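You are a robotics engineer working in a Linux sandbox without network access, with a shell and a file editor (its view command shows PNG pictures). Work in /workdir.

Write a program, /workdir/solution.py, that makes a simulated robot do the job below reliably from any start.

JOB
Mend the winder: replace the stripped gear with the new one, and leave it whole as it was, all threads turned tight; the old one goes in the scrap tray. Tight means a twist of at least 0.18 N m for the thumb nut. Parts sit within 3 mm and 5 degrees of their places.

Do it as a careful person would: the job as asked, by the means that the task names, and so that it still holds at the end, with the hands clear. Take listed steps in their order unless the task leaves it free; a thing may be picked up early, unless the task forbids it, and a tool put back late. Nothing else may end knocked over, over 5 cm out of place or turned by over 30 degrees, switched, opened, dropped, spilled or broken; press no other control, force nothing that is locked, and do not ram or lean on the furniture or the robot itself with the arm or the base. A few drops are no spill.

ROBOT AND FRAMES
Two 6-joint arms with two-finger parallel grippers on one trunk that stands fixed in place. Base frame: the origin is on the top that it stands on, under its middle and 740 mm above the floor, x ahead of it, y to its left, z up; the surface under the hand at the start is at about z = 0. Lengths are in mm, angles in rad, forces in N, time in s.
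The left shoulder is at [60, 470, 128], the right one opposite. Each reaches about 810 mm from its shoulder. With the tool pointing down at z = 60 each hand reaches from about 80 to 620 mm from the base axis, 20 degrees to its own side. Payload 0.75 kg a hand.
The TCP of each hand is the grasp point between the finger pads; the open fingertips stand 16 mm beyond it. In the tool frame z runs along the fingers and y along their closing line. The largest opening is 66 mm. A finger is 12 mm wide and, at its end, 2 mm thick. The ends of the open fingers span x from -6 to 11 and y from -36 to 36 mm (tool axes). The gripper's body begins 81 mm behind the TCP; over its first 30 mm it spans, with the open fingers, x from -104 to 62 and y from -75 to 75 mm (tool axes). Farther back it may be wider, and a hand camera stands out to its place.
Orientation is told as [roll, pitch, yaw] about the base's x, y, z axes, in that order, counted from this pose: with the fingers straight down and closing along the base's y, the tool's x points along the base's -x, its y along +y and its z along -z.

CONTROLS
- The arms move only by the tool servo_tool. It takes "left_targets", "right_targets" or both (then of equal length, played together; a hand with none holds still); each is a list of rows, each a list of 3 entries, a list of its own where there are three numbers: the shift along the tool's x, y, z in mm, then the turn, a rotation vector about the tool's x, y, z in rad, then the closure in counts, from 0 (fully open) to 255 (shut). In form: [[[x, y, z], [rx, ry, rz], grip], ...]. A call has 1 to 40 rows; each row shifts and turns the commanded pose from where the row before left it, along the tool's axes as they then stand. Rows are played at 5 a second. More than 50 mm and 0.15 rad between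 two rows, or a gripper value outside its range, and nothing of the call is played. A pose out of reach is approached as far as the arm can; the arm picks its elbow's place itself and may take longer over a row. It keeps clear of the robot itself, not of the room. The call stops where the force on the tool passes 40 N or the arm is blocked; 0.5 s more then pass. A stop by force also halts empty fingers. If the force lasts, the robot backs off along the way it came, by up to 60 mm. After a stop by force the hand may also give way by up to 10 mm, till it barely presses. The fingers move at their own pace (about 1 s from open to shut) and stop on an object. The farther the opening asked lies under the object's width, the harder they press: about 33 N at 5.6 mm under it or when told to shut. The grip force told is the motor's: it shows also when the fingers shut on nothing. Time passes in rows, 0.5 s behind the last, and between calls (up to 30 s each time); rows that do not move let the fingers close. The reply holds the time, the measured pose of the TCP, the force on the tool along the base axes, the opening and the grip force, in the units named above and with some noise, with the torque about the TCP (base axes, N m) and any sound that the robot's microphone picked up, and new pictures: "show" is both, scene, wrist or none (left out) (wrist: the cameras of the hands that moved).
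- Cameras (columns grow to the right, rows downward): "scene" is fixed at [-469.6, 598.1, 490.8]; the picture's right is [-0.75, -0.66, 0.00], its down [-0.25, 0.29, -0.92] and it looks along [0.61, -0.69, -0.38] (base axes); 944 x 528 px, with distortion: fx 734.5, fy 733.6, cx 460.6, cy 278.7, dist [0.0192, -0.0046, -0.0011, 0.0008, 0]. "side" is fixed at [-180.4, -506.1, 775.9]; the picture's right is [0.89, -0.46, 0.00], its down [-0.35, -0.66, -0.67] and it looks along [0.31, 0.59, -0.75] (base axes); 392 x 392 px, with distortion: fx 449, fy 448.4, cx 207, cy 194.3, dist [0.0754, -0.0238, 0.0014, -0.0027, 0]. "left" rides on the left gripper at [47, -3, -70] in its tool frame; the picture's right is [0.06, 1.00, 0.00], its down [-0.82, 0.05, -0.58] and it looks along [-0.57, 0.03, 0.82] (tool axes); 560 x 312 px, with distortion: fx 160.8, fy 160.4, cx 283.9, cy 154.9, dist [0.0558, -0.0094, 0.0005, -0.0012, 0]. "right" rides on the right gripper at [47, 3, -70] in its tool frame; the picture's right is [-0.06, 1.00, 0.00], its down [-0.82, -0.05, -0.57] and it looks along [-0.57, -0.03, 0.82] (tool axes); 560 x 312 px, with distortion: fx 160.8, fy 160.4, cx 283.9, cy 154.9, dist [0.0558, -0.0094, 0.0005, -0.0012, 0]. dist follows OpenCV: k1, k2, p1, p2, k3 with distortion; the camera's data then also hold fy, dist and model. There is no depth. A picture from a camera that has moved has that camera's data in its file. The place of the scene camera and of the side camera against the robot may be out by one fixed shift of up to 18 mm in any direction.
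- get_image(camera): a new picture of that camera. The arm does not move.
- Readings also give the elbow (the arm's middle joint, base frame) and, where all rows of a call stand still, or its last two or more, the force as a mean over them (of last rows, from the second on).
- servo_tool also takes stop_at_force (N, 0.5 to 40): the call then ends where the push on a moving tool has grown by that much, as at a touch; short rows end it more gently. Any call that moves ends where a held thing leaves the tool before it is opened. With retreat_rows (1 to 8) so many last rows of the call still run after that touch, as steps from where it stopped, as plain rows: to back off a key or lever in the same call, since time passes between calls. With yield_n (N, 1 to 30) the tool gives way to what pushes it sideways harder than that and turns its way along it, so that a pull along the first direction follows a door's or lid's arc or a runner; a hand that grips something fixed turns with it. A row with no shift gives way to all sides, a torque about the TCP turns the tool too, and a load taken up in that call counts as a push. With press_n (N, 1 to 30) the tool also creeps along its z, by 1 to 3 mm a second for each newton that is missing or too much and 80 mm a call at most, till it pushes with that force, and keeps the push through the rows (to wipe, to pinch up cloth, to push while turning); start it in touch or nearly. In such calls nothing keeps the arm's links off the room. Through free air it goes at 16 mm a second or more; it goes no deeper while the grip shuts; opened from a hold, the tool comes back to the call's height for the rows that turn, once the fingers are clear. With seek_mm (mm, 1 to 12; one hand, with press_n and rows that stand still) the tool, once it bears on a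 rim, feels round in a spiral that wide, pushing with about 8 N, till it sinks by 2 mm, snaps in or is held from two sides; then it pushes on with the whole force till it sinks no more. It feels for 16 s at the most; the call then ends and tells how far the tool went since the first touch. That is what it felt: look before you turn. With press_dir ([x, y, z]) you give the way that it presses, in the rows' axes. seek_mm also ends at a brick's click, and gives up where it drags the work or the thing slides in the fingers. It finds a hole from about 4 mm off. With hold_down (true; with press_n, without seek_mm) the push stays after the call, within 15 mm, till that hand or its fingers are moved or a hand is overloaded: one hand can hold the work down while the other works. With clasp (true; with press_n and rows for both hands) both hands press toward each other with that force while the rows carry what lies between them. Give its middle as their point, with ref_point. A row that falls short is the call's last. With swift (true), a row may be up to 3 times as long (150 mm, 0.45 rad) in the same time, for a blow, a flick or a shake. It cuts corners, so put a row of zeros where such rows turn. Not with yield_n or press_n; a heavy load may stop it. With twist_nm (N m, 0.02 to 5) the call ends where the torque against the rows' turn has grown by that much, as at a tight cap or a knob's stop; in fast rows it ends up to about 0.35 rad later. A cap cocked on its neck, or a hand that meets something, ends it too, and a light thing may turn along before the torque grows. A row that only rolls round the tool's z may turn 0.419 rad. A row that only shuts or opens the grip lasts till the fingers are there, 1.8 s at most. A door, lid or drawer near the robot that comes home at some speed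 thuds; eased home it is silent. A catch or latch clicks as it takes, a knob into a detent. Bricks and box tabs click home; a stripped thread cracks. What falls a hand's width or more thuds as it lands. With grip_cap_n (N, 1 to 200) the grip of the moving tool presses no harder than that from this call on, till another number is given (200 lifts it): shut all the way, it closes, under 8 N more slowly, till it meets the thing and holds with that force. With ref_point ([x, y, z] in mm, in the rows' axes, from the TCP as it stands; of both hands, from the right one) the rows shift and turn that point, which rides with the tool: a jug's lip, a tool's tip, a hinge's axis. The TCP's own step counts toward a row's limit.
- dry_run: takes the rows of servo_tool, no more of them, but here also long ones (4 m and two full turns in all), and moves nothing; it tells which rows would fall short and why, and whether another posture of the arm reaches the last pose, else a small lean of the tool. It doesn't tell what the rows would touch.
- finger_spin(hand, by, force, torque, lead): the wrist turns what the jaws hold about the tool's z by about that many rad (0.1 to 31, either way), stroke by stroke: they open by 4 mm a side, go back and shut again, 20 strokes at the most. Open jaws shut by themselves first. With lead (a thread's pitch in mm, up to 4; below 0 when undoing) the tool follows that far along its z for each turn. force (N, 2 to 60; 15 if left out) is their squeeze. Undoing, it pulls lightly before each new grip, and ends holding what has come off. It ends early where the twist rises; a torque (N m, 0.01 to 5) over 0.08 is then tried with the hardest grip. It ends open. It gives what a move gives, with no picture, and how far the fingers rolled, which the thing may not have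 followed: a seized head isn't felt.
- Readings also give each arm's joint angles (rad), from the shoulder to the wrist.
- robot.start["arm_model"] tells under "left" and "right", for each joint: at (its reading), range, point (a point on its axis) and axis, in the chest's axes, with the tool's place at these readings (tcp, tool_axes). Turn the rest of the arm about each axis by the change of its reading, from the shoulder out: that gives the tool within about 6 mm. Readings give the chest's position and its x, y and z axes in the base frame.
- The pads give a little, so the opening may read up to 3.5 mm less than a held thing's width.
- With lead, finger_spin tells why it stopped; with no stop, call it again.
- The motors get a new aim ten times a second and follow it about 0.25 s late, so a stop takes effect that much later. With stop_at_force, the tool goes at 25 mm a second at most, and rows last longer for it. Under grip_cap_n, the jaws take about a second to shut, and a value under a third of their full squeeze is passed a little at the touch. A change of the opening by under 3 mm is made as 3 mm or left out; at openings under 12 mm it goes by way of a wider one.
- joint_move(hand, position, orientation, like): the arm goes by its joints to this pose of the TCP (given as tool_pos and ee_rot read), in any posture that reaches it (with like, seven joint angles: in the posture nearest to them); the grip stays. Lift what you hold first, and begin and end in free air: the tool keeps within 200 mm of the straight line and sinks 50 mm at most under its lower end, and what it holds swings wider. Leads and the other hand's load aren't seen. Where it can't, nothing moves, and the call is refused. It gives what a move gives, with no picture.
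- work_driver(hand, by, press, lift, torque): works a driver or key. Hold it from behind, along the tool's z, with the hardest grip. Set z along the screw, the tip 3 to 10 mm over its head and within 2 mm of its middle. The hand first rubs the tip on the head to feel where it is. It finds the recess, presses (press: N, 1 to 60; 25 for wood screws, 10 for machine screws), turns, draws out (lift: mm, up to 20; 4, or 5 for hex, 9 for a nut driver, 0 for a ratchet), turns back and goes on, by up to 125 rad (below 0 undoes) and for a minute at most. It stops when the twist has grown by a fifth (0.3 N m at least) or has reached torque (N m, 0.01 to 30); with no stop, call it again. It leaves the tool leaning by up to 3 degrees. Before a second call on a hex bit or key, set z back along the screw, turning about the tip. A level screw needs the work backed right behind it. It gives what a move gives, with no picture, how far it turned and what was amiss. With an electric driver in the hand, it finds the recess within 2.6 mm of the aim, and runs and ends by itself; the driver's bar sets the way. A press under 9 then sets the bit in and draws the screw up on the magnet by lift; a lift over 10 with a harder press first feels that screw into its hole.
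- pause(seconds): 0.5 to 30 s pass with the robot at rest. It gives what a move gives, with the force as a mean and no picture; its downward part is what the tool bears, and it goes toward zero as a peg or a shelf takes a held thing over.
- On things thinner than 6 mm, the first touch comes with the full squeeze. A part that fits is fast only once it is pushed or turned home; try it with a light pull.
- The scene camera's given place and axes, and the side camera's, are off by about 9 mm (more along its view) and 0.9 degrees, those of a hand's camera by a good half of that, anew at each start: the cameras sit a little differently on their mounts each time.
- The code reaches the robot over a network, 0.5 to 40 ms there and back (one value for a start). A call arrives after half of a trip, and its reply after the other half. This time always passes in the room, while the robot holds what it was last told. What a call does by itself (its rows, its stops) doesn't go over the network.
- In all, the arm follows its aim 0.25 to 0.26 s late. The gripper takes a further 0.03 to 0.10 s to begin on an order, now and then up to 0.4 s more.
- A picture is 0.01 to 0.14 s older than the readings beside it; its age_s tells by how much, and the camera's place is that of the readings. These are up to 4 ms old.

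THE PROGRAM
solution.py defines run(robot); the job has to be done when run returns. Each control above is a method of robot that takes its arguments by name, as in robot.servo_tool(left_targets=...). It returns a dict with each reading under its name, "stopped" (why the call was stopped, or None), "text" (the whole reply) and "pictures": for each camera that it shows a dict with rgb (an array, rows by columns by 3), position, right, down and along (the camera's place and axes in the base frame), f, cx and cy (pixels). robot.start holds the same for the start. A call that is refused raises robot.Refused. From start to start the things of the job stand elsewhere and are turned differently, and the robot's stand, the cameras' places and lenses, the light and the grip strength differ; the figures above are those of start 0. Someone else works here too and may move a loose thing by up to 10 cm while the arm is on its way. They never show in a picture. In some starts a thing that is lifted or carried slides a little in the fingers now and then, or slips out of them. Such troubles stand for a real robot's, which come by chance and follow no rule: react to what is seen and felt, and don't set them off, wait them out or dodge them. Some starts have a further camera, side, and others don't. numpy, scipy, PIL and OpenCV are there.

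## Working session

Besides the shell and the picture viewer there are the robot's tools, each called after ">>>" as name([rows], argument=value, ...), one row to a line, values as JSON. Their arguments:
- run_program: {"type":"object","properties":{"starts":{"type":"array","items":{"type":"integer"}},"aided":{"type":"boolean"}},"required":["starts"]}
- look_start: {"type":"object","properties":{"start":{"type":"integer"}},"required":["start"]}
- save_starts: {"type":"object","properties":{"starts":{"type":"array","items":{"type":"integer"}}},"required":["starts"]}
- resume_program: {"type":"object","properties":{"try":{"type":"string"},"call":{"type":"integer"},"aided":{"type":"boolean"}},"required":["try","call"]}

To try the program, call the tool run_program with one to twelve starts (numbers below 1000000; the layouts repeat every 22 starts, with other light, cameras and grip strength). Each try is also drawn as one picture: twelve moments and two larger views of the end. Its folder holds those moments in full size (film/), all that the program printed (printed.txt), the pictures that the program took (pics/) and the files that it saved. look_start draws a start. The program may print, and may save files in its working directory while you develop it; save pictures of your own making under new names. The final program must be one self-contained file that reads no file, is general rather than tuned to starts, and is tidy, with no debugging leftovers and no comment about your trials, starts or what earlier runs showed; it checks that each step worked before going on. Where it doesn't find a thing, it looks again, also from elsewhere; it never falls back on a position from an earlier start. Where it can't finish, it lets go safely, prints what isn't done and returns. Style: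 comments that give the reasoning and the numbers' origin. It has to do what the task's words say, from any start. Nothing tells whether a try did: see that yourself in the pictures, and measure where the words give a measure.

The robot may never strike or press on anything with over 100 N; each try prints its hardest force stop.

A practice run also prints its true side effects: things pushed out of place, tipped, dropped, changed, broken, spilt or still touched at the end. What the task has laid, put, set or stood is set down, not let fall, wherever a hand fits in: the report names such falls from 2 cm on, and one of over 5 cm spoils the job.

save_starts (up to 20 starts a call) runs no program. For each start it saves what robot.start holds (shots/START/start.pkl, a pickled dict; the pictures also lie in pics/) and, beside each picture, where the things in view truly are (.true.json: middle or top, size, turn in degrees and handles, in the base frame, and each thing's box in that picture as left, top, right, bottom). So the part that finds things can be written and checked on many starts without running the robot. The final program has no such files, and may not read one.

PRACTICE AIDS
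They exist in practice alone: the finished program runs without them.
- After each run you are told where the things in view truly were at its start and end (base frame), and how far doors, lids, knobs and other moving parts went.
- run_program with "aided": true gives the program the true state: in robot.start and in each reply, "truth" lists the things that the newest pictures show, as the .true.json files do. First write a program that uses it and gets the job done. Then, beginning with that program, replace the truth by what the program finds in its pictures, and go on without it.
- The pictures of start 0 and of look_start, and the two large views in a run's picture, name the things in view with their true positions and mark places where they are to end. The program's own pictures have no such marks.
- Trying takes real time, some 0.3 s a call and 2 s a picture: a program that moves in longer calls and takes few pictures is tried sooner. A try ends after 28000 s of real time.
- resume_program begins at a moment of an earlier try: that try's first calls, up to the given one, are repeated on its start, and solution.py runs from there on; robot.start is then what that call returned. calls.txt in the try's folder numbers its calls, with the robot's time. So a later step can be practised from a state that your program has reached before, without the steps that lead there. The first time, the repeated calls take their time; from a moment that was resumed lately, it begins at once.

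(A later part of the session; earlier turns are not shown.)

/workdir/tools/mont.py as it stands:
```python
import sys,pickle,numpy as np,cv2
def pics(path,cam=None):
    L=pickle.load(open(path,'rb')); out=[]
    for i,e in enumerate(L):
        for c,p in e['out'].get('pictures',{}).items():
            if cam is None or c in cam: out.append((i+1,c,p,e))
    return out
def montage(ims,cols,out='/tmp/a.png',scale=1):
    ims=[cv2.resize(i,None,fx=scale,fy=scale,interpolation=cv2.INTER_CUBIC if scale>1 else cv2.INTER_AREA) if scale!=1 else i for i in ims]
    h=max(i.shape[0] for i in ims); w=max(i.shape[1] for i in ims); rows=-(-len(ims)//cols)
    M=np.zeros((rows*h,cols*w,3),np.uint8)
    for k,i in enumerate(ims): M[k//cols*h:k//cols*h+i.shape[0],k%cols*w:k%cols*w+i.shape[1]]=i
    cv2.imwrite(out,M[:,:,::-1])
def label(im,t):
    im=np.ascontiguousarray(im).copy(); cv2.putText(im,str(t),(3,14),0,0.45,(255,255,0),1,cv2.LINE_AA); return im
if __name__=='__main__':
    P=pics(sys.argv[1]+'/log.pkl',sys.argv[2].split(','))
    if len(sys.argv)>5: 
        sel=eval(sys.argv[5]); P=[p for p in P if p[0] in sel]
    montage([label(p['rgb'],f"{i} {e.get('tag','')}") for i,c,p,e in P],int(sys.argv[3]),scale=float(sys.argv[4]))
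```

```bash
cd /workdir; cat src/g_scene.py src/h_plan.py
```

```text
# ---------------------------------------------------------------- what is known, and what is seen

RESTING = spread([5, 5, 1.5], [0.015, 0.015, 0.1])  # how far a thing may be from where its patch put it
ON_SHAFT = spread([0.3, 0.3, 4], [0.015, 0.015, 0.08])
SLIDING = spread([1.5, 0.4, 1.5], [0.01, 0.05, 0.04])  # a part between the pads, about their middle
PADS = pose((2, 0, 11))
GOOD_MATCH = 0.45  # share of an outline that has to lie on edges; chance gives about a quarter


class Scene:
    """The things on the table, in the world frame."""

    def __init__(self):
        self.frame, self.tray, self.leaflet = make_frame(), make_tray(), make_leaflet()
        self.cone, self.crank, self.nut, self.cover = make_cone(), make_crank(), make_nut(), make_cover()
        self.old_gear, self.new_gear = make_gear("stripped gear", "yellow"), make_gear("new gear", "white")
        self.outer = [self.cover, self.nut, self.crank, self.cone]
        self.things = [self.frame, self.tray, self.leaflet, self.old_gear, self.new_gear] + self.outer
        self.whole = Thing("winder", [solid.moved(part.home[:3, 3]) for part in self.outer
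                                      for solid in part.solids if solid.colour] + self.frame.solids[:1])
        self.base = np.eye(4)

    def place_winder(self):
        self.frame.pose, self.old_gear.pose = np.eye(4), self.old_gear.home
        self.frame.landmark = True
        for part in self.outer:
            part.pose, part.landmark = part.home, True

    def known(self, *without):
        return [thing for thing in self.things if thing.pose is not None and thing not in without]

    def distance(self, arm, where):
        return apart(self.base @ pose(arm.chain.shoulder), where)

    def obstacles(self, *without):
        return robot_bodies(self.base) + [(thing.bulk, thing.pose) for thing in self.known(*without)]

    def blockers(self, arm, *without):
        """What may hide something from this arm's camera."""
        bodies = [(finger_solids(arm.width), arm.hand())]
        if arm.held and arm.held not in without:
            bodies.append((arm.held.bulk, arm.load()))
        return bodies + [(thing.solids, thing.pose) for thing in self.known(*without)]

    def floor_at(self, point, thing):
        """The height of what lies under a point."""
        tops = [solid.top + other.pose[2, 3] for other in self.known(thing, self.leaflet) for solid in other.bulk
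                if solid.distance(np.r_[apply(inverse(other.pose), point)[:2], solid.top]) < 0.1]
        return max(tops, default=0.0)

    def floors(self, thing):
        """A function that lists the heights and places at which a line of sight may meet the thing."""
        def on_table(point_at):
            return [(0.0, point_at(0.0))]

        def anywhere(point_at):
            heights = {round(self.floor_at(point_at(z), thing), 1) for z in range(0, 70, 5)}
            spots = [(z, point_at(z)) for z in heights if abs(self.floor_at(point_at(z), thing) - z) < 1]
            return spots + [(z, thing.home[:3, 3]) for z in np.arange(thing.home[2, 3], thing.entry + 2, 3)
                            if apart(pose(point_at(z)), thing.home) < 5 + thing.radius / 5]
        return anywhere if isinstance(thing, Part) and thing.last_seen is not None else on_table

    def view(self, shot, arm, thing, hand=None):
        """The shot made ready to look for the thing in it."""
        covers = [(finger_solids(arm.width), arm.hand() if hand is None else hand)] + robot_bodies(self.base)
        if self.leaflet in self.known(thing):
            covers.append((self.leaflet.bulk, self.leaflet.pose))
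        return View(shot, covers, [(other.solids, other.pose) for other in self.known(thing, self.leaflet)])

    def fix(self, arm, shot, rough=False):
        """Correct the arm's idea of itself by the winder's outline. Tells whether that showed."""
        camera, before, slope = arm.predict()
        shot.camera = start = camera
        landmarks = [thing for thing in self.known() if thing.landmark]
        if rough:
            found = View(shot, self.blockers(arm, *self.things), []).find(self.whole, self.floors(self.whole))
            if not found or found[0][0] < 0.5:
                return False
            start = found[0][1] @ camera
        blockers = self.blockers(arm, *landmarks)

        # The camera is held still and the winder moved instead: `where` is the camera, moved along.
        def edges_at(where):
            shift = where @ inverse(camera)
            return outline(shot, [(thing.solids, shift @ thing.pose) for thing in landmarks], blockers)

        wide = (8, 5) if rough or np.trace(before[:3, :3]) > 9 else ()
        fit = align(shot, edges_at, start, camera, before, wide + (4, 2.5, 1.5, 1.5))
        if fit.match > GOOD_MATCH and fit.count > 25:
            arm.correct(untwist(inverse(fit.pose) @ camera), before, fit.covariance, slope)
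            shot.camera = arm.hand() @ arm.mount
            return True
        return False

    def track(self, arm, shot, thing):
        """Refine a thing's pose where it is thought to be. Tells whether it is there."""
        rest = pose(axes=rotation((0, 0, -yaw_of(thing.pose))) @ thing.pose[:3, :3])
        on_shaft = isinstance(thing, Part) and thing.on_shaft(thing.pose)
        start = upright(*thing.home[:2, 3], thing.pose[2, 3], yaw_of(thing.pose)) if on_shaft else thing.pose
        fit = align_thing(shot, thing, start, ON_SHAFT if on_shaft else carried(RESTING, rest),
                          self.blockers(arm, thing))
        if fit.match > GOOD_MATCH:
            thing.pose = thing.last_seen = fit.pose
        return fit.match > GOOD_MATCH

    def locate(self, arm, shot, thing):
        """Find a thing anywhere in a shot, by its patch and then by its outline."""
        before = thing.pose
        for overlap, where in self.view(shot, arm, thing).find(thing, self.floors(thing))[:3]:
            if thing.period <= Teeth.PITCH and before is not None and tilt_of(where) < 0.1:
                where = upright(*where[:3, 3], yaw_of(before))  # a round patch does not tell its turn
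            thing.pose = where
            if overlap > 0.5 and self.track(arm, shot, thing):
                return True
        thing.pose = before
        return False

    def check_grasp(self, arm, shot):
        """Measure how the held part sits in the fingers; it may have slid."""
        part, hand = arm.held, arm.hand()
        doubt = carried(SLIDING, inverse(PADS) @ arm.grasp)

        def fit_after(slide):
            start = hand @ PADS @ twist(np.array(slide, float)) @ inverse(PADS) @ arm.grasp
            return align_thing(shot, part, start, doubt, [(finger_solids(arm.width), hand)])

        fit = fit_after(np.zeros(6))
        if fit.match < 0.6:
            wider = [fit_after((x, 0, z, 0, pitch, 0))
                     for x in (-4, 0, 4) for z in (-4, 0, 4, 8) for pitch in (-0.2, 0, 0.2)]
            fit = max([fit] + wider, key=lambda f: f.match + 0.08 * (f is fit))
        if fit.match > GOOD_MATCH:
            arm.grasp = inverse(hand) @ fit.pose


# ---------------------------------------------------------------- planning

HOVER = 55  # the hand looks at a part from this far before it grips it


def room(scene, hands, opening, *without):
    """The least clearance of the fingers and of the hand's body at these poses."""
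    bodies, gaps = scene.obstacles(*without), []
    for cloud in (finger_cloud(opening), HAND_CLOUD):
        points = np.vstack([apply(hand, cloud) for hand in hands])
        gaps.append(clearance(points, bodies).min() if points[:, 2].min() > 1 else 0.0)
    return gaps


def merit(scene, arm, hand, opening, *without):
    """How good a pose is to come down to: roomy, and with the wrist well inside its range."""
    if not (arm.reaches(hand) and arm.reaches(backed(hand, HOVER), elbow=0.5)):
        return -np.inf
    fingers, body = room(scene, [backed(hand, d) for d in (0, 15, 35, HOVER)], opening, *without)
    if min(fingers, body) < 1.5:
        return -np.inf
    facing = abs(wrap(yaw_of(inverse(scene.base) @ hand)))
    return min(fingers, 10) + 0.4 * min(body, 25) - 0.5 * facing - 5 * max(0, abs(arm.joints_for(hand)[5]) - 2.4)


def spans(arm, part, where):
    """Whether the arm is long enough to grip the part at this pose and lift it."""
    return any(arm.reaches(where @ grip) and arm.reaches(backed(where @ grip, HOVER), elbow=0.5)
               for grip in part.grips())


def turns_of(part, target):
    """The poses that do as well as the target: a gear meshes again after each tooth."""
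    count = 20 if part.period == Teeth.PITCH else 1
    return [target @ upright(0, 0, 0, k * part.period) for k in range(count)]


def choose_grip(scene, arm, part, target):
    """The best pose in which to grip a part that is to go to `target` (None: anywhere), and its merit."""
    grips = part.grips()
    merits = np.array([merit(scene, arm, part.pose @ grip, part.opening, part) for grip in grips])
    if target is not None and merits.max() > -np.inf:
        there = np.array([merit(scene, arm, target @ grip, part.opening, part) for grip in grips])
        merits += there.max() if part.period == Teeth.PITCH or part is scene.nut else there
    return grips[merits.argmax()], merits.max()


def choose_turn(scene, arm, targets):
    """Of several targets for the held part, the one that suits the hand best."""
    merits = [merit(scene, arm, target @ inverse(arm.grasp), arm.held.opening) for target in targets]
    if max(merits) == -np.inf:
        raise Mishap(f"there is no room to put the {arm.held.name} there")
    return targets[int(np.argmax(merits))]


def choose_spot(scene, arms, part, grasp, near, reserved):
    """A bare place near `near` at which all these arms can set the part down and take it up.

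    Only the table between the robot and the winder's far side is used: the
    robot's own feet stand on it, and the survey has seen the rest.
    """
    far = apply(inverse(scene.base), (0, 0, 0))[0] + 60
    grid = np.stack(np.meshgrid(np.arange(0, far, 10), np.arange(-450, 451, 10), [0]), -1).reshape(-1, 3)
    grid = apply(scene.base, grid)
    rest, bodies, choices = part.rests[0], scene.obstacles(part) + reserved, []
    cloud = apply(rest, part.cloud)
    cloud = cloud[np.unique((cloud[:, :2] / 12).round(), axis=0, return_index=True)[1]] * [1, 1, 0] + [0, 0, 8]
    for yaw in (0, np.pi / 2, -np.pi / 2, np.pi) if part.period > Teeth.PITCH else (0,):
        points = grid[:, None] + apply(upright(0, 0, 0, yaw), cloud)
        gap = clearance(points, bodies).min(1)
        on_table = apply(inverse(scene.base), points)[..., 0].min(1) > -45
        cost = np.linalg.norm(grid - near * [1, 1, 0], axis=1) + 6 * np.maximum(0, 32 - gap) + 25 * abs(yaw)
        choices += [(cost[k], upright(*grid[k], yaw) @ rest) for k in np.flatnonzero((gap > 8) & on_table)]
    for _, spot in sorted(choices, key=lambda choice: choice[0]):
        if all(scene.distance(arm, spot) < 555 for arm in arms):
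            hands = [spot @ inverse(grasp)] if part.period > Teeth.PITCH or part is scene.cone else \
                [spot @ grip for grip in part.grips()[::3]]
            if all(any(merit(scene, arm, hand, part.opening, part) > 11 for hand in hands) for arm in arms):
                return spot
    raise Failure(f"there is no free place for the {part.name}")


def choose_route(scene, arm, goal):
    """Poses that lead to the goal clear of everything, as low as may be: what slips should not fall far."""
    here, bodies = arm.hand(), scene.obstacles()
    cloud = [finger_cloud(max(arm.width, 66 * (1 - arm.grip / 255))), HAND_CLOUD]
    cloud = np.vstack(cloud + ([apply(arm.grasp, arm.held.cloud)] if arm.held else []))

    def gap(poses):
        points = np.vstack([apply(m, cloud) for m in poses])
        return min(clearance(points, bodies).min(), points[:, 2].min())

    def lifted(m, z):
        return raised(m, max(0, z - m[2, 3]))

    corners = [pose((a[0, 3], b[1, 3], 0), m[:3, :3]) for a, b in ((here, goal), (goal, here)) for m in (here, goal)]
    for wanted, z in itertools.product((13, 4), np.arange(min(here[2, 3], goal[2, 3]), 345, 12)):
        for via in [[]] + [[lifted(corner, z)] for corner in corners]:
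            level = [lifted(here, z)] + via + [lifted(goal, z)]  # nothing overhangs, so up and down is free
            if gap(level) > wanted and all(arm.reaches(m, elbow=0.4) for m in level[int(z <= here[2, 3]):]) \
                    and all(gap(arm.line(a, b, 12)) > wanted for a, b in zip(level, level[1:])):
                stops = [here] + level + [goal]
                return [b for a, b in zip(stops, stops[1:]) if not alike(a, b, 1e-3, 1e-5)] or [goal]
    raise Mishap("no clear way leads there")


def choose_viewpoint(scene, arm, points, height, yaws):
    """A pose at this height, at one of these yaws, from which the camera sees most of the points."""
    middle, shoulder = points.mean(0), apply(scene.base, arm.chain.shoulder)
    inwards = unit((shoulder - middle) * [1, 1, 0])
    choices = []
    for yaw in yaws:
        for back in range(0, 400, 20):
            hand = hand_at(*(middle + back * inwards)[:2], height, yaw + yaw_of(scene.base)) @ pose((height / 12, 0, 0))
            if arm.reaches(hand) and min(room(scene, [hand], 66)) > 20:
                arm.lens.camera = hand @ arm.mount
                choices.append((arm.lens.shows(points, [(finger_solids(66), hand)]).mean() - 0.05 * abs(yaw), hand))
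                break
    return max(choices, key=lambda choice: choice[0])[1] if choices else None


def roll_range(scene, arm, hand, opening, *without):
    """How far the hand can turn clockwise (below 0) and counter-clockwise from this pose."""
    roll, ends = arm.joints_for(hand)[5], []
    for way in (-0.1, 0.1):
        turn = 0.0
        while abs(roll + arm.chain.roll_sign * (turn + way)) < 2.75:
            fingers, body = room(scene, [hand @ upright(0, 0, 0, -turn - way)], opening, *without)
            if fingers < 2 or body < 8:
                break
            turn += way
        ends.append(turn)
    return ends
```

```bash
cd /workdir; cat src/i_job.py src/j_steps.py
```

```text
# ---------------------------------------------------------------- looking and handling

HIGH = 320  # a hand at this height clears even the leaflet, which stands 265 mm tall


class Hands:
    """Finding, taking and placing parts. One arm works while the other waits over its own side."""

    def __init__(self, robot):
        self.robot, self.scene = robot, Scene()
        self.arms = [Arm(robot, side) for side in ("left", "right")]
        self.ready = []  # the arms that have found themselves by the winder

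    def look(self):
        shot = self.arm.picture()
        self.scene.fix(self.arm, shot)
        if self.arm.held:
            self.scene.check_grasp(self.arm, shot)
        return shot

    def travel(self, goal, show=True):
        self.arm.move(*choose_route(self.scene, self.arm, goal), show=show)

    def rest(self):
        shoulder = self.arm.chain.shoulder
        self.travel(self.scene.base @ hand_at(shoulder[0] + 240, shoulder[1], HIGH), show=False)

    def use(self, arm):
        if arm is not self.arm:
            self.rest()
            self.arm = arm

    def sight(self, thing):
        """Measure a thing that should be before the camera now."""
        scene, shot = self.scene, self.look()
        fixed = isinstance(thing, Part) and thing.on_shaft(thing.pose)
        ways = (scene.track, scene.locate) if fixed else (scene.locate, scene.track)
        if not (thing.landmark or any(way(self.arm, shot, thing) for way in ways)):
            thing.pose = None
            raise Mishap(f"the {thing.name} is not where it was")

    # ------------------------------------------------------------ finding

    def find_winder(self):
        """Look over the table from above, and move the world frame from the robot's base to the winder."""
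        scene = self.scene
        for self.arm in self.arms[::-1]:
            self.arm.sync()
            if self.arm is not self.arms[0]:
                self.rest()
        for x, y in ((160, 100), (200, 350), (160, -100), (200, -350)):
            self.use(self.arms[y < 0])
            self.travel(hand_at(x, y, HIGH))
            shot = self.arm.picture()
            shot.camera = self.arm.hand() @ self.arm.mount
            found = scene.view(shot, self.arm, scene.whole).find(scene.whole, scene.floors(scene.whole))
            if found and found[0][0] > 0.6:
                scene.base = inverse(found[0][1])
                for arm in self.arms:
                    arm.base = scene.base
                scene.place_winder()
                self.take_bearings(shot)
                return
        raise Failure("the winder is nowhere to be seen")

    def take_bearings(self, shot):
        """Fix the arm by the whole winder, and note the other things that the shot shows."""
        scene, arm = self.scene, self.arm
        if scene.fix(arm, shot, rough=arm not in self.ready) and arm not in self.ready:
            self.ready.append(arm)
        for thing in (scene.leaflet, scene.tray, scene.new_gear):
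            if thing.pose is None and arm in self.ready:
                scene.locate(arm, shot, thing)

    def calibrate(self, arm):
        """Look at the winder in three postures, so that the errors of the joints can be told apart."""
        self.use(arm)
        facing = None
        for height, turn in ((250, 0), (200, 0.8), (200, -0.8)):
            yaws = np.arange(-1.5, 1.6, 0.3) if facing is None else [facing + turn]
            goal = choose_viewpoint(self.scene, arm, self.scene.whole.cloud, height, yaws)
            if goal is not None:
                facing = yaw_of(inverse(self.scene.base) @ goal) - turn
                self.travel(goal)
                self.take_bearings(arm.picture())

    def search(self, thing):
        """Look where the thing was last seen, then all over the table. Tells whether it was found."""
        scene = self.scene
        places = [(apply(scene.base, (x, y, 0)), HIGH - 40, (0.0,))
                  for y in (0, 250, -250, 480, -480) for x in (100, 330)]
        if thing.last_seen is not None:
            places.insert(0, (thing.last_seen[:3, 3] * [1, 1, 0], 180, (0.0, 1.2, -1.2, 2.4)))
        for place, height, yaws in places:
            arm = min(self.ready, key=lambda arm: scene.distance(arm, pose(place)) - 100 * (arm is self.arm))
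            for yaw in yaws:
                goal = choose_viewpoint(scene, arm, place + 100 * ring(12)[0], height, [yaw])
                if goal is not None:
                    self.use(arm)
                    self.travel(goal)
                    if scene.locate(arm, self.look(), thing):
                        return True
        return False

    def need(self, thing):
        if thing.pose is None and not self.search(thing):
            raise Failure(f"the {thing.name} is nowhere to be seen")

    # ------------------------------------------------------------ taking

    def able(self, part, target):
        """An arm that can grip the part and bring it to the target, or None."""
        return next((arm for arm in self.arms if arm in self.ready
                     and choose_grip(self.scene, arm, part, target)[1] > -np.inf), None)

    def approach(self, part, target):
        """Bring the open fingers round a part. It may be moved meanwhile, so look on the way."""
        arm = self.arm
        arm.open(part.opening)
        for _ in range(4):
            grip, value = choose_grip(self.scene, arm, part, target)
            if value == -np.inf:
                raise Mishap(f"there is no way to grip the {part.name}")
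            expected = part.pose
            self.travel(backed(part.pose @ grip, HOVER))
            self.sight(part)
            if alike(expected, part.pose, 10, 0.15):
                break
        for distance, step, within in ((18, 15, (1.5, 2, 0.02)), (0, 10, (0.8, 1, 0.015))):
            expected = part.pose
            arm.move(backed(part.pose @ grip, distance), step=step, show=True)
            self.sight(part)
            if not alike(expected, part.pose, 4, 0.12):
                raise Mishap(f"the {part.name} has moved")
            if arm.settle(backed(part.pose @ grip, distance), within, tries=4) > 4:
                raise Mishap(f"the hand does not get down to the {part.name}")

    def shut_on(self, part):
        """Close the fingers. Gives the part's pose in the hand; the pads put it midway between them."""
        arm = self.arm
        arm.move_fingers(0)
        if not part.width - 5 < arm.width < part.width + 2.5:
            raise Mishap(f"the fingers did not shut on the {part.name}")
        grasp = inverse(arm.hand()) @ part.pose
        return pose((0, -apply(grasp, (0, 0, part.tips + 4))[1], 0)) @ grasp

    def lift(self, part, grasp):
        """Draw the gripped part straight up until it is clear of what it sat on."""
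        arm = self.arm
        clear = part.free if part.on_shaft(part.pose) else part.pose[2, 3]
        arm.held, arm.grasp, part.pose, part.landmark = part, grasp, None, False
        for _ in range(3):
            arm.move(raised(arm.hand(), clear + 16 - arm.load()[2, 3]), step=8, learn=False, show=True)
            self.look()
            if arm.load()[2, 3] > clear + 8:
                return
        raise Mishap(f"the {part.name} does not come off")

    def fetch(self, part, target=None):
        """Get the part into a hand that reaches the target, by way of the other hand if need be."""
        if self.arm.held is part:
            return
        self.need(part)
        arm = self.able(part, target)
        if arm is None and target is not None:
            self.hand_over(part)
            arm = self.able(part, target)
        if arm is None:
            raise Mishap(f"no hand can get at the {part.name}")
        self.use(arm)
        self.approach(part, target)
        self.lift(part, self.shut_on(part))

    # ------------------------------------------------------------ placing

    def holding_at(self, target, height):
        """The hand's pose that holds the part over the target with its foot at this height."""
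        return raised(target, height - target[2, 3]) @ inverse(self.arm.grasp)

    def let_go(self):
        arm, part = self.arm, self.arm.held
        arm.relax()
        part.pose = part.last_seen = arm.load()
        arm.held = None
        arm.move_fingers(part.opening)
        arm.move(backed(arm.hand(), HOVER), step=15, show=True)
        self.sight(part)

    def set_down(self, spot):
        """Lower the held part until the floor takes it and the hand stops following, then let go."""
        arm, floor = self.arm, spot[2, 3]
        self.travel(self.holding_at(spot, floor + 16))
        self.look()
        arm.move(self.holding_at(spot, floor + 4), step=6)
        for height in floor - np.arange(2, 16, 3.5):
            arm.move(self.holding_at(spot, height), step=4, learn=False)
            if arm.load()[2, 3] > height + 2:
                break
        self.let_go()

    def lay_aside(self, arms=None):
        """Set the held part on the table near its place. The cover is large, so room is kept for it."""
        scene, arm, reserved = self.scene, self.arm, []
        cover, part = scene.cover, arm.held
        if cover.landmark:
            grasp = inverse(choose_grip(scene, self.arms[0], cover, None)[0])
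            reserved.append((cover.bulk, choose_spot(scene, self.arms[:1], cover, grasp, cover.home[:3, 3], [])))
        self.set_down(choose_spot(scene, arms or [arm], part, arm.grasp, part.home[:3, 3], reserved))

    def hand_over(self, part):
        """Move a part to where both arms reach it."""
        self.fetch(part)
        self.lay_aside(self.ready)

    def slip_on(self, target, seat):
        """Bring the held part down over its shaft until its foot is at the height `seat`."""
        arm, part = self.arm, self.arm.held
        self.travel(self.holding_at(target, part.free + 18))
        self.look()
        arm.move(self.holding_at(target, part.entry + 4), step=8, show=True)
        self.look()
        arm.settle(self.holding_at(target, part.entry + 4), (0.6, 2, 0.015), tip=arm.grasp[:3, 3])
        for height in np.r_[np.arange(part.entry - 6, seat, -9), seat - 2]:
            if arm.load()[2, 3] > height:
                arm.move(self.holding_at(target, height), step=4, learn=False)
            if arm.load()[2, 3] > max(height, seat) + 3.5:  # it bears on the shaft's end: feel for the bore
                arm.send([STILL] * 3, may_stop=True, press_n=8, seek_mm=4)
            if arm.load()[2, 3] > max(height, seat) + 3.5:
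                raise Mishap(f"the {part.name} does not go on")

    def recover(self):
        """Get the working hand into free air, with what it still holds."""
        arm, part = self.arm, self.arm.held
        if part and not arm.holds():
            part.last_seen, arm.held = arm.load(), None
        if arm.held:
            near_shaft = apart(arm.load(), part.home) < 20
            rise = max(10, (part.free + 16 - arm.load()[2, 3]) * near_shaft)
        else:
            rise = np.clip(180 - arm.hand()[2, 3], 0, HOVER)
            if arm.width > 10:
                arm.move_fingers(max(arm.width, min(arm.width + 14, 52)))
        arm.move(raised(arm.hand(), rise), step=10, learn=False)
        arm.sync()
        self.look()


# ---------------------------------------------------------------- the job

TIGHT = 0.27  # N m beyond the wrist's friction: 0.18 is asked for, the rest covers the noise
THREAD_END = 66  # the nut's foot leaves the thread here, six turns above its seat


class Job(Hands):
    """The steps of the repair. Each can be begun again from whatever a mishap has left."""

    def survey(self):
        scene = self.scene
        if scene.frame.pose is None:
            self.find_winder()
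        if scene.leaflet.pose is None and self.ready:
            self.search(scene.leaflet)  # only to keep clear of it; the job can go on without
        for arm in self.arms:
            self.calibrate(arm)
            if arm is self.ready[0]:
                scene.base = arm.ends(arm.state)[0]
        self.need(scene.tray)
        self.need(scene.new_gear)

    def bring_new_gear_near(self):
        """If no arm reaches both the new gear and the stud, pass it on while the table is still empty."""
        gear = self.scene.new_gear
        if self.arm.held is not gear:
            self.need(gear)
            if any(spans(arm, gear, gear.pose) and spans(arm, gear, raised(gear.home, 20)) for arm in self.ready):
                return
        self.hand_over(gear)

    def take_off(self, part):
        if self.arm.held is not part:
            self.need(part)
            if not part.on_shaft(part.pose) and part.pose[2, 3] < 6:
                return  # it has come to lie on the table by itself
            if part is self.scene.nut and part.on_shaft(part.pose):
                self.unscrew()
        self.fetch(part)
        self.lay_aside()

    def scrap_old_gear(self):
        scene = self.scene
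        gear, tray = scene.old_gear, scene.tray

        def spot():
            return choose_turn(scene, self.arm, turns_of(gear, raised(tray.pose, TRAY_FLOOR)))

        self.need(tray)
        self.fetch(gear, raised(tray.pose, TRAY_FLOOR))
        self.travel(raised(spot(), 80) @ inverse(self.arm.grasp))
        self.sight(tray)
        self.set_down(spot())
        if apart(gear.pose, tray.pose) > 25 or gear.pose[2, 3] > TRAY_FLOOR + 4:
            raise Mishap("the stripped gear does not lie in the tray")

    def put_on(self, part):
        """Slip a part over its shaft, turn it as it belongs, and measure that it sits."""
        self.fetch(part, part.home)
        arm = self.arm
        target = choose_turn(self.scene, arm, turns_of(part, part.home))
        self.slip_on(target, part.home[2, 3])
        self.look()
        askew = wrap(yaw_of(arm.load()) - yaw_of(target))
        if part.period and abs(askew) > 0.015:
            arm.roll(-askew)
        self.let_go()
        arm.sync()
        self.check_seat(part, 2.5)

    def check_seat(self, part, height):
        """Half of the 5 degrees that are allowed is left for the error of the measurement."""
        turn = wrap(yaw_of(part.pose), part.period) if part.period else 0.0
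        if not part.on_shaft(part.pose) or part.pose[2, 3] > part.home[2, 3] + height or abs(turn) > 0.05:
            raise Mishap(f"the {part.name} does not sit right")
        if part in self.scene.outer and part.pose[2, 3] < part.home[2, 3] + 1:
            part.pose, part.landmark = part.home @ upright(0, 0, 0, turn), True

    def push_on(self, part):
        """Fit the crank or the cone. The pads would slide under the push, so the shut fingertips give it."""
        if part.pose is None or not part.on_shaft(part.pose) or part.pose[2, 3] > part.home[2, 3] + 2.5 \
                or abs(wrap(yaw_of(part.pose))) > 0.05 and part.period:
            self.put_on(part)
        arm = self.arm
        arm.open(0)
        top = part.pose[2, 3] + part.hub_top
        goal = hand_at(*part.home[:2, 3], top + 16, yaw_of(arm.hand())) @ pose((-4, 0, 0))
        arm.move(raised(goal, 25))
        arm.move(raised(goal, 4), step=8, show=True)
        self.look()
        arm.settle(raised(goal, 4), (1.2, 2, 0.02), tries=3)
        arm.move(raised(goal, -2), step=4, learn=False)
        arm.sounds.clear()
        for _ in range(16):
            if "snap" in arm.sounds or arm.force[2] > 35:
                break
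            arm.press(2.5)
        snapped = "snap" in arm.sounds
        arm.relax()
        arm.open(part.opening)
        arm.move(raised(goal, 40), step=10, learn=False, show=True)
        self.sight(part)
        if not snapped:
            raise Mishap(f"the {part.name} has not snapped home")
        self.check_seat(part, 1.5)

    # ------------------------------------------------------------ the thumb nut

    def over_nut(self, yaw):
        nut = self.scene.nut
        return hand_at(0, 0, nut.pose[2, 3] + nut.tips + 16, yaw)

    def wind_back(self, way):
        """Roll the open hand back and grip the nut for a stroke (way 1 undoes). Gives its angle and the grasp."""
        arm, nut = self.arm, self.scene.nut
        back, ahead = roll_range(self.scene, arm, self.over_nut(yaw_of(arm.hand())), nut.opening, nut)[::way]
        arm.roll(back, step=0.4, show=True)
        self.sight(nut)
        if not nut.on_shaft(nut.pose):
            raise Mishap("the thumb nut is not on its stud")
        arm.settle(self.over_nut(yaw_of(arm.hand())), (0.8, 1.2, 0.02), tries=4)
        return ahead - back, self.shut_on(nut)

    def comes_along(self):
        """Pull lightly, with about 10 N. Tells whether the gripped nut follows."""
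        arm, before = self.arm, self.arm.hand()
        arm.move(raised(before, 8), step=4, learn=False)
        if arm.hand()[2, 3] > before[2, 3] + 4.5:
            return True
        arm.relax()
        return False

    def unscrew(self):
        nut = self.scene.nut
        self.use(self.able(nut, None) or self.arm)
        self.approach(nut, None)
        nut.landmark = False
        for _ in range(25):
            stroke, grasp = self.wind_back(1)
            self.arm.roll(stroke)
            nut.pose = raised(nut.pose, THREAD_PITCH * stroke / (2 * np.pi))
            if nut.pose[2, 3] > THREAD_END - 1.5 and self.comes_along():
                return self.lift(nut, grasp)
            self.arm.move_fingers(nut.opening)
        raise Mishap("the thumb nut does not come off")

    def start_thread(self):
        """Set the nut on the stud and give it one long stroke, after which it must hold."""
        scene, nut = self.scene, self.scene.nut
        self.fetch(nut, nut.home)
        arm = self.arm
        hand = hand_at(0, 0, THREAD_END + nut.tips + 16, yaw_of(scene.base))
        ahead, back = roll_range(scene, arm, hand, nut.opening)
        self.slip_on(upright(0, 0, THREAD_END, yaw_of(hand) + back + yaw_of(arm.load()) - yaw_of(arm.hand())), THREAD_END)
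        arm.roll(ahead - back, twist_nm=0.25)
        if self.comes_along():
            raise Mishap("the thumb nut has not caught the thread")
        nut.pose = nut.last_seen = upright(0, 0, THREAD_END - THREAD_PITCH * (back - ahead) / (2 * np.pi))
        arm.held = None
        arm.move_fingers(nut.opening)

    def screw_on(self):
        nut = self.scene.nut
        if nut.pose is not None and nut.on_shaft(nut.pose) and nut.pose[2, 3] < THREAD_END - 0.6:
            self.approach(nut, None)
        else:
            self.start_thread()
        arm = self.arm
        for _ in range(25):
            stroke, _ = self.wind_back(-1)
            # A stop by torque comes a quarter of a second late, so the last turns are slow.
            near_seat = nut.pose[2, 3] < nut.home[2, 3] + 1.8
            arm.roll(-0.15)
            friction = arm.torque[2]
            seated = not arm.roll(stroke + 0.7, step=0.08 if near_seat else 0.3, twist_nm=0.15, may_stop=True)
            tight = seated and self.tighten(friction)
            arm.relax()
            arm.move_fingers(nut.opening)
            if tight:
                arm.move(backed(arm.hand(), HOVER), step=15, show=True)
                self.sight(nut)
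                return self.check_seat(nut, 1.5)
        raise Mishap("the thumb nut does not get tight")

    def tighten(self, friction):
        """Turn on in small steps, each about 0.07 N m against the soft wrist, until the twist is there."""
        for _ in range(15):
            self.arm.roll(-0.015)
            if self.arm.torque[2] - friction > TIGHT:
                return True
        return False

    # ------------------------------------------------------------ the whole

    def steps(self):
        scene = self.scene
        steps = [("finding the winder and the parts", self.survey),
                 ("bringing the new gear within reach", self.bring_new_gear_near)]
        steps += [(f"taking the {part.name} off", partial(self.take_off, part)) for part in scene.outer[::-1]]
        return steps + [("putting the stripped gear in the tray", self.scrap_old_gear),
                        ("fitting the new gear", partial(self.put_on, scene.new_gear)),
                        ("fitting the cover", partial(self.put_on, scene.cover)),
                        ("screwing the thumb nut tight", self.screw_on),
                        ("fitting the crank", partial(self.push_on, scene.crank)),
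                        ("fitting the yarn cone", partial(self.push_on, scene.cone)),
                        ("taking the hands away", self.rest)]

    def attempt(self, name, step):
        for tries in range(7):
            try:
                if tries:
                    self.recover()
                return step()
            except (Mishap, self.robot.Refused) as mishap:
                print(f"While {name}: {mishap}.")
        raise Failure("it went wrong too often")

    def give_up(self):
        """Set down what is held and take the hand away, as far as that can still be done."""
        for action in (self.recover, lambda: self.arm.held and self.lay_aside(), self.rest):
            try:
                action()
            except (Mishap, Failure, self.robot.Refused) as mishap:
                print(f"While giving up: {mishap}.")


def run(robot):
    job = Job(robot)
    steps = job.steps()
    for index, (name, step) in enumerate(steps):
        try:
            job.attempt(name, step)
        except Failure as failure:
            job.give_up()
            print(f"Stopped, as {failure}. Not done: {'; '.join(name for name, _ in steps[index:])}.")
            return
    print("The winder is mended.")
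```

```bash
cd /workdir; cat tools/dev.py; cat tools/tr.sh tools/lib.py tools/show.py; ls runs runs/018_start0; nproc; free -g
```

```text
# ======== development harness ========
import pickle, time, sys, io, traceback, gzip
np.set_printoptions(precision=2, suppress=True, linewidth=200)
LOG=[]; RESUME=None; QUIET=[False]; GUARD=False; TRACE=[]; STOP_AFTER=None; JOB=[]
def pack(o):
    o=dict(o)
    if o.get('pictures'): o['pictures']={c:dict(p,rgb=cv2.imencode('.png',p['rgb'])[1]) for c,p in o['pictures'].items()}
    return o
def unpack(o):
    o=dict(o)
    if o.get('pictures'): o['pictures']={c:dict(p,rgb=cv2.imdecode(p['rgb'],1) if p['rgb'].ndim<3 else p['rgb']) for c,p in o['pictures'].items()}
    return o
class Spy:
    def __init__(s,robot):
        s._r=robot; s._old=pickle.load(open('/workdir/runs/%s/log.pkl'%RESUME[0],'rb'))[:RESUME[1]+1] if RESUME else []
        s.start=unpack(s._old[0]['out']) if s._old else robot.start; s.Refused=robot.Refused; s.truth={}; s._see(s.start); LOG.append(dict(name='start',out=pack(s.start),args={})); QUIET[0]=bool(s._old)
    def _see(s,o):
        for t in o.get('truth',[]): s.truth[t['name']]=dict(t,call=len(LOG))
    def __getattr__(s,n):
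        def f(*a,**k):
            i=len(LOG)
            if i<len(s._old):
                e=s._old[i]; o=unpack(e['out']); assert e['name']==n,('replay',i,n,e['name'])
                for h in('left_targets','right_targets'):
                    if h in k:
                        d=np.abs(np.sum([r[0] for r in k[h]],0)-np.sum([r[0] for r in e['args'][h]],0)).max()
                        if d>.3: TRACE.append('replay differs %d %.1f'%(i,d))
            else:
                QUIET[0]=False
                try: o=getattr(s._r,n)(*a,**k)
                except s.Refused as e: say('REFUSED',n,e); raise
            s._see(o); LOG.append(dict(name=n,args=k,out=pack(o)))
            for l in o['text'].split('\n'):
                if l and not l.startswith(('t:','left','right','chest','taken','stops so far')): say('  >',l[:300])
            return o
        return f
def say(*a):
    b=io.StringIO(); print(f'[{len(LOG)-1}]',*a,file=b,end=''); TRACE.append(b.getvalue())
def note(**k): LOG[-1].setdefault('notes',[]).append(k)
def brief(m): return 'None' if m is None else '%s yaw %.1f tilt %.1f'%(m[:3,3].round(1),np.degrees(yaw_of(m)),np.degrees(tilt_of(m)))
NAMES={'cover':'gear cover'}
def truth_of(thing):
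    j=JOB[0]; T=j.robot.truth; t=T.get(NAMES.get(thing.name,thing.name))
    if not t or t['call']!=len(LOG)-1 or 'centre' not in t: return ''
    if len(JOB)<2: JOB.append(np.r_[[x for x in LOG[0]['out']['truth'] if x['name']=='thumb nut'][0]['centre'][:2],0])
    return '| TRUE %s yaw %.0f tilt %.0f z %s'%(np.array(t['centre'])-JOB[1],wrap(t['yaw']+90,360),t['tilt'],t['foot_top_z'])
def wrapm(cls,name,after=None,before=None):
    f=getattr(cls,name) if cls else globals()[name]
    def g(*a,**k):
        if before: before(*a,**k)
        t0=time.process_time(); r=f(*a,**k); CPU[name]=CPU.get(name,0)+time.process_time()-t0
        if after: after(r,*a,**k)
        return r
    if cls: setattr(cls,name,g)
    else: globals()[name]=g
CPU={}; FIT=[None]; H0=[None]
def _al(r,*a,**k): FIT[0]=r
wrapm(None,'align',_al); wrapm(None,'align_thing',_al)
def _fb(s,arm,*a,**k): H0[0]=arm.hand(); FIT[0]=None
def _fa(r,s,arm,shot,**k):
    h=arm.hand(); f=FIT[0]
    say('fix',arm.side[0],r,'%.2f/%d'%(f.match,f.count) if f else '-','hand',h[:3,3].round(1),'yaw %.2f'%yaw_of(h),'moved',(h[:3,3]-H0[0][:3,3]).round(1),'%.1fdeg'%np.degrees(np.linalg.norm(untwist(inverse(h)@H0[0])[3:])))
    note(camera=shot.camera,hand=h,mount=arm.mount,width=arm.width,side=arm.side,poses={t.name:t.pose for t in s.known()},marks=[t.name for t in s.known() if t.landmark],held=arm.held and arm.held.name,grasp=arm.grasp,base=s.base)
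wrapm(Scene,'fix',_fa,_fb)
wrapm(Scene,'track',lambda r,s,arm,shot,t:(say('  track',t.name,r,'%.2f/%d'%(FIT[0].match,FIT[0].count),brief(FIT[0].pose),truth_of(t)),note(track=t.name,pose=FIT[0].pose,ok=r)))
wrapm(View,'find',lambda r,s,t,f:say('  find',t.name,[('%.2f'%v,w[:3,3].round().tolist(),round(np.degrees(tilt_of(w)))) for v,w in r[:4]]))
wrapm(Scene,'check_grasp',lambda r,s,arm,shot:(say('  grasp',arm.held.name,'%.2f'%FIT[0].match,'in hand',arm.grasp[:3,3].round(1),'lean',np.degrees(arm.grasp[:2,2]).round(1),'w',arm.width,'load',brief(arm.load()),truth_of(arm.held)),note(track=arm.held.name,pose=arm.load(),ok=True)))
def st(arm): return 'hand %s yaw %.2f w %.1f F %s Tz %.2f'%(arm.hand()[:3,3].round(1),yaw_of(arm.hand()),arm.width,arm.force,arm.torque[2])+(' load %s'%arm.load()[:3,3].round(1) if arm.held else '')
wrapm(Arm,'settle',lambda r,s,g,*a,**k:say('settle %.1f'%r,st(s)))
wrapm(Arm,'move',lambda r,s,*g,**k:say('move',len(g),'miss',(s.hand()[:3,3]-g[-1][:3,3]).round(1),st(s)))
wrapm(Arm,'roll',lambda r,s,a,**k:say('roll %.2f'%a,r,st(s)))
wrapm(Arm,'press',lambda r,s,a,**k:say('press',st(s)))
wrapm(Arm,'move_fingers',lambda r,s,a,**k:say('fingers',a,'gf',s.reply[s.side+'_grasp_force'],st(s)))
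for n in('choose_grip','choose_route','choose_viewpoint','choose_turn'): wrapm(None,n)
wrapm(None,'choose_spot',lambda r,s,arms,p,*a:say('spot',p.name,brief(r)))
wrapm(None,'roll_range',lambda r,*a:say('range',np.round(r,1)))
wrapm(None,'find_mount',lambda r,s,nom,w:say('mount',r[0][:3,3],'%.2f'%r[1]))
class Enough(BaseException): pass
def _step(s,name,step):
    say('=====',name,'t=%.0f'%s.arm.reply['t'])
    if STOP_AFTER and name.startswith(STOP_AFTER): raise Enough
wrapm(Job,'attempt',None,_step)
wrapm(Job,'__init__',None,lambda s,r:JOB.append(s))
_print=print
def print(*a,**k):
    if 'file' not in k: say('PRINT',*a); a=('[%d]'%(len(LOG)-1),)+a
    _print(*a,**k)
_run=run
def run(robot):
    try: (globals().get('main') or _run)(Spy(robot))
    except Enough: pass
    except Exception: print(traceback.format_exc()[-1500:])
    finally:
        say('cpu',{k:round(v,1) for k,v in CPU.items()}); say('band',[a.band.round(3).tolist() for a in JOB[0].arms] if JOB else '')
        pickle.dump(LOG,open('log.pkl','wb')); open('trace.txt','w').write('\n'.join(TRACE)+'\n')
#!/bin/sh
# tr.sh RUN from to [grep]
awk -v a=$2 -v b=$3 '{n=substr($1,2,length($1)-2)+0; if($1!~/^\[[0-9]+\]$/) n=last; last=n; if(n>=a&&n<=b) print}' /workdir/runs/$1/trace.txt | grep -E "${4:-.}" | sed 's/  */ /g; s/\[ /[/g; s/ \]/]/g' | cut -c1-${W:-200}
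import sys,glob,pickle,numpy as np
exec(''.join(open(f).read() for f in sorted(glob.glob('/workdir/src/*.py'))))
np.set_printoptions(precision=2, suppress=True, linewidth=200)
def loadlog(r): return pickle.load(open(glob.glob('/workdir/runs/%s*/log.pkl'%r)[0],'rb'))
# show.py RUN calls cols scale [crop x0,y0,x1,y1] [raw]: pictures with model outlines
from lib import *
from mont import montage,label
def unpack(p): return dict(p,rgb=cv2.imdecode(p['rgb'],1) if p['rgb'].ndim<3 else p['rgb'])
def shot_of(L,i):
    e=L[i]; n=[x for x in e.get('notes',[]) if 'camera' in x]
    side=n[-1]['side'] if n else list(e['out']['pictures'])[0]
    s=Shot(unpack(e['out']['pictures'][side]))
    if n: s.camera=n[-1]['camera']
    return s,(n[-1] if n else None)
if __name__=='__main__':
    L=loadlog(sys.argv[1]); sc=Scene(); T={t.name:t for t in sc.things}; k=float(sys.argv[4]); ims=[]
    crop=eval(sys.argv[5]) if len(sys.argv)>5 and sys.argv[5]!='-' else (0,0,560,312); raw=len(sys.argv)>6
    for i in eval(sys.argv[2]):
        if not L[i]['out'].get('pictures'): continue
        s,n=shot_of(L,i); im=s.image
        if raw and sys.argv[6]=='g': im=255*(im/255)**.55
        im=cv2.resize(im.astype(np.uint8),None,fx=k,fy=k,interpolation=cv2.INTER_CUBIC)
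        def draw(bodies,col):
            p,t,w=outline(s,bodies,[(finger_solids(n['width']),n['hand'])])
            for u in s.pixels(p): cv2.circle(im,(int((u[0]+.5)*k),int((u[1]+.5)*k)),1 if k>1.4 else 0,col,-1)
        if n and not (raw and sys.argv[6]=='raw'):
            tr={x['track']:x for x in L[i]['notes'] if 'track' in x}
            draw([(T[m].solids,p) for m,p in n['poses'].items() if p is not None and m not in tr],(0,255,0))
            for m,x in tr.items(): draw([(T[m].solids,x['pose'])],(255,0,255) if x['ok'] else (255,0,0))
        ims.append(label(im[int(crop[1]*k):int(crop[3]*k),int(crop[0]*k):int(crop[2]*k)],i))
    montage(ims,int(sys.argv[3]))
runs:
003_start5
004_start13
004_start5
004_start7
005_start5
006_start5
007_start5
008_start5
009_start5
010_start5
011_start5
012_start5
013_start5
014_start5
015_start0
015_start1
015_start10
015_start13
015_start16
015_start17
015_start19
015_start21
015_start22
015_start3
015_start4
015_start9
016_start5
017_start5
018_start0
018_start10
018_start13
018_start5

runs/018_start0:
calls.txt
film
film.png
log.pkl
pics
printed.txt
solution.py
trace.txt
2
               total        used        free      shared  buff/cache   available
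Mem:               3           0           3           0           0           3
Swap:              0           0           0
```

```bash
cd /workdir; for r in 018_start0 018_start10 018_start13 018_start5; do echo == $r; grep -E "=====|PRINT" runs/$r/trace.txt | cut -c1-130; done
```

```text
== 018_start0
[0] ===== finding the winder and the parts t=0
[12] ===== bringing the new gear within reach t=37
[12] ===== taking the yarn cone off t=37
[24] PRINT While taking the yarn cone off: the yarn cone does not come off.
[33] ===== taking the crank off t=78
[48] ===== taking the thumb nut off t=108
[111] ===== taking the cover off t=240
[125] ===== putting the stripped gear in the tray t=281
[137] ===== fitting the new gear t=312
[169] PRINT While fitting the new gear: the new gear does not sit right.
[195] ===== fitting the cover t=442
[221] ===== screwing the thumb nut tight t=501
[404] PRINT While screwing the thumb nut tight: the thumb nut does not get tight.
[445] ===== fitting the crank t=770
[465] PRINT While fitting the crank: the crank is not where it was.
[491] PRINT Stopped, as the crank is nowhere to be seen. Not done: fitting the crank; fitting the yarn cone; taking the hands away
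== 018_start10
[0] ===== finding the winder and the parts t=0
[11] ===== bringing the new gear within reach t=32
[11] ===== taking the yarn cone off t=32
[24] ===== taking the crank off t=62
[40] ===== taking the thumb nut off t=92
[90] ===== taking the cover off t=204
[103] ===== putting the stripped gear in the tray t=247
[118] ===== fitting the new gear t=281
[137] ===== fitting the cover t=315
[140] PRINT While fitting the cover: the cover has moved.
[167] ===== screwing the thumb nut tight t=388
[242] ===== fitting the crank t=516
[271] PRINT While fitting the crank: the crank does not sit right.
[314] PRINT While fitting the crank: the crank has not snapped home.
[328] PRINT While fitting the crank: the crank has not snapped home.
[352] PRINT While fitting the crank: the crank does not sit right.
[383] ===== fitting the yarn cone t=708
[409] ===== taking the hands away t=744
[410] PRINT The winder is mended.
== 018_start13
[0] ===== finding the winder and the parts t=0
[11] ===== bringing the new gear within reach t=35
[11] ===== taking the yarn cone off t=35
[26] PRINT While taking the yarn cone off: the yarn cone does not come off.
[35] ===== taking the crank off t=81
[47] ===== taking the thumb nut off t=108
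[101] ===== taking the cover off t=229
[113] ===== putting the stripped gear in the tray t=263
[127] ===== fitting the new gear t=290
[127] PRINT While fitting the new gear: no hand can get at the new gear.
[131] PRINT While fitting the new gear: no hand can get at the new gear.
[135] PRINT While fitting the new gear: no hand can get at the new gear.
[139] PRINT While fitting the new gear: no hand can get at the new gear.
[143] PRINT While fitting the new gear: no hand can get at the new gear.
[147] PRINT While fitting the new gear: no hand can get at the new gear.
[151] PRINT While fitting the new gear: no hand can get at the new gear.
[156] PRINT Stopped, as it went wrong too often. Not done: fitting the new gear; fitting the cover; screwing the thumb nut tight; 
== 018_start5
[0] ===== finding the winder and the parts t=0
[11] ===== bringing the new gear within reach t=32
[26] ===== taking the yarn cone off t=64
[40] ===== taking the crank off t=97
[53] ===== taking the thumb nut off t=130
[107] ===== taking the cover off t=249
[119] ===== putting the stripped gear in the tray t=284
[132] ===== fitting the new gear t=310
[159] ===== fitting the cover t=357
[161] PRINT While fitting the cover: the cover has moved.
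[183] ===== screwing the thumb nut tight t=405
[264] ===== fitting the crank t=560
[276] PRINT While fitting the crank: the crank slipped out of the fingers.
[299] PRINT While fitting the crank: the crank does not sit right.
[332] PRINT While fitting the crank: stopped in row 1 (left hand): the force on the tool passed its limit at 41 N (the readings ar
[344] PRINT While fitting the crank: the crank has not snapped home.
[357] PRINT While fitting the crank: the crank has not snapped home.
[371] PRINT While fitting the crank: the crank has not snapped home.
[385] PRINT While fitting the crank: the crank has not snapped home.
[390] PRINT Stopped, as it went wrong too often. Not done: fitting the crank; fitting the yarn cone; taking the hands away.
```

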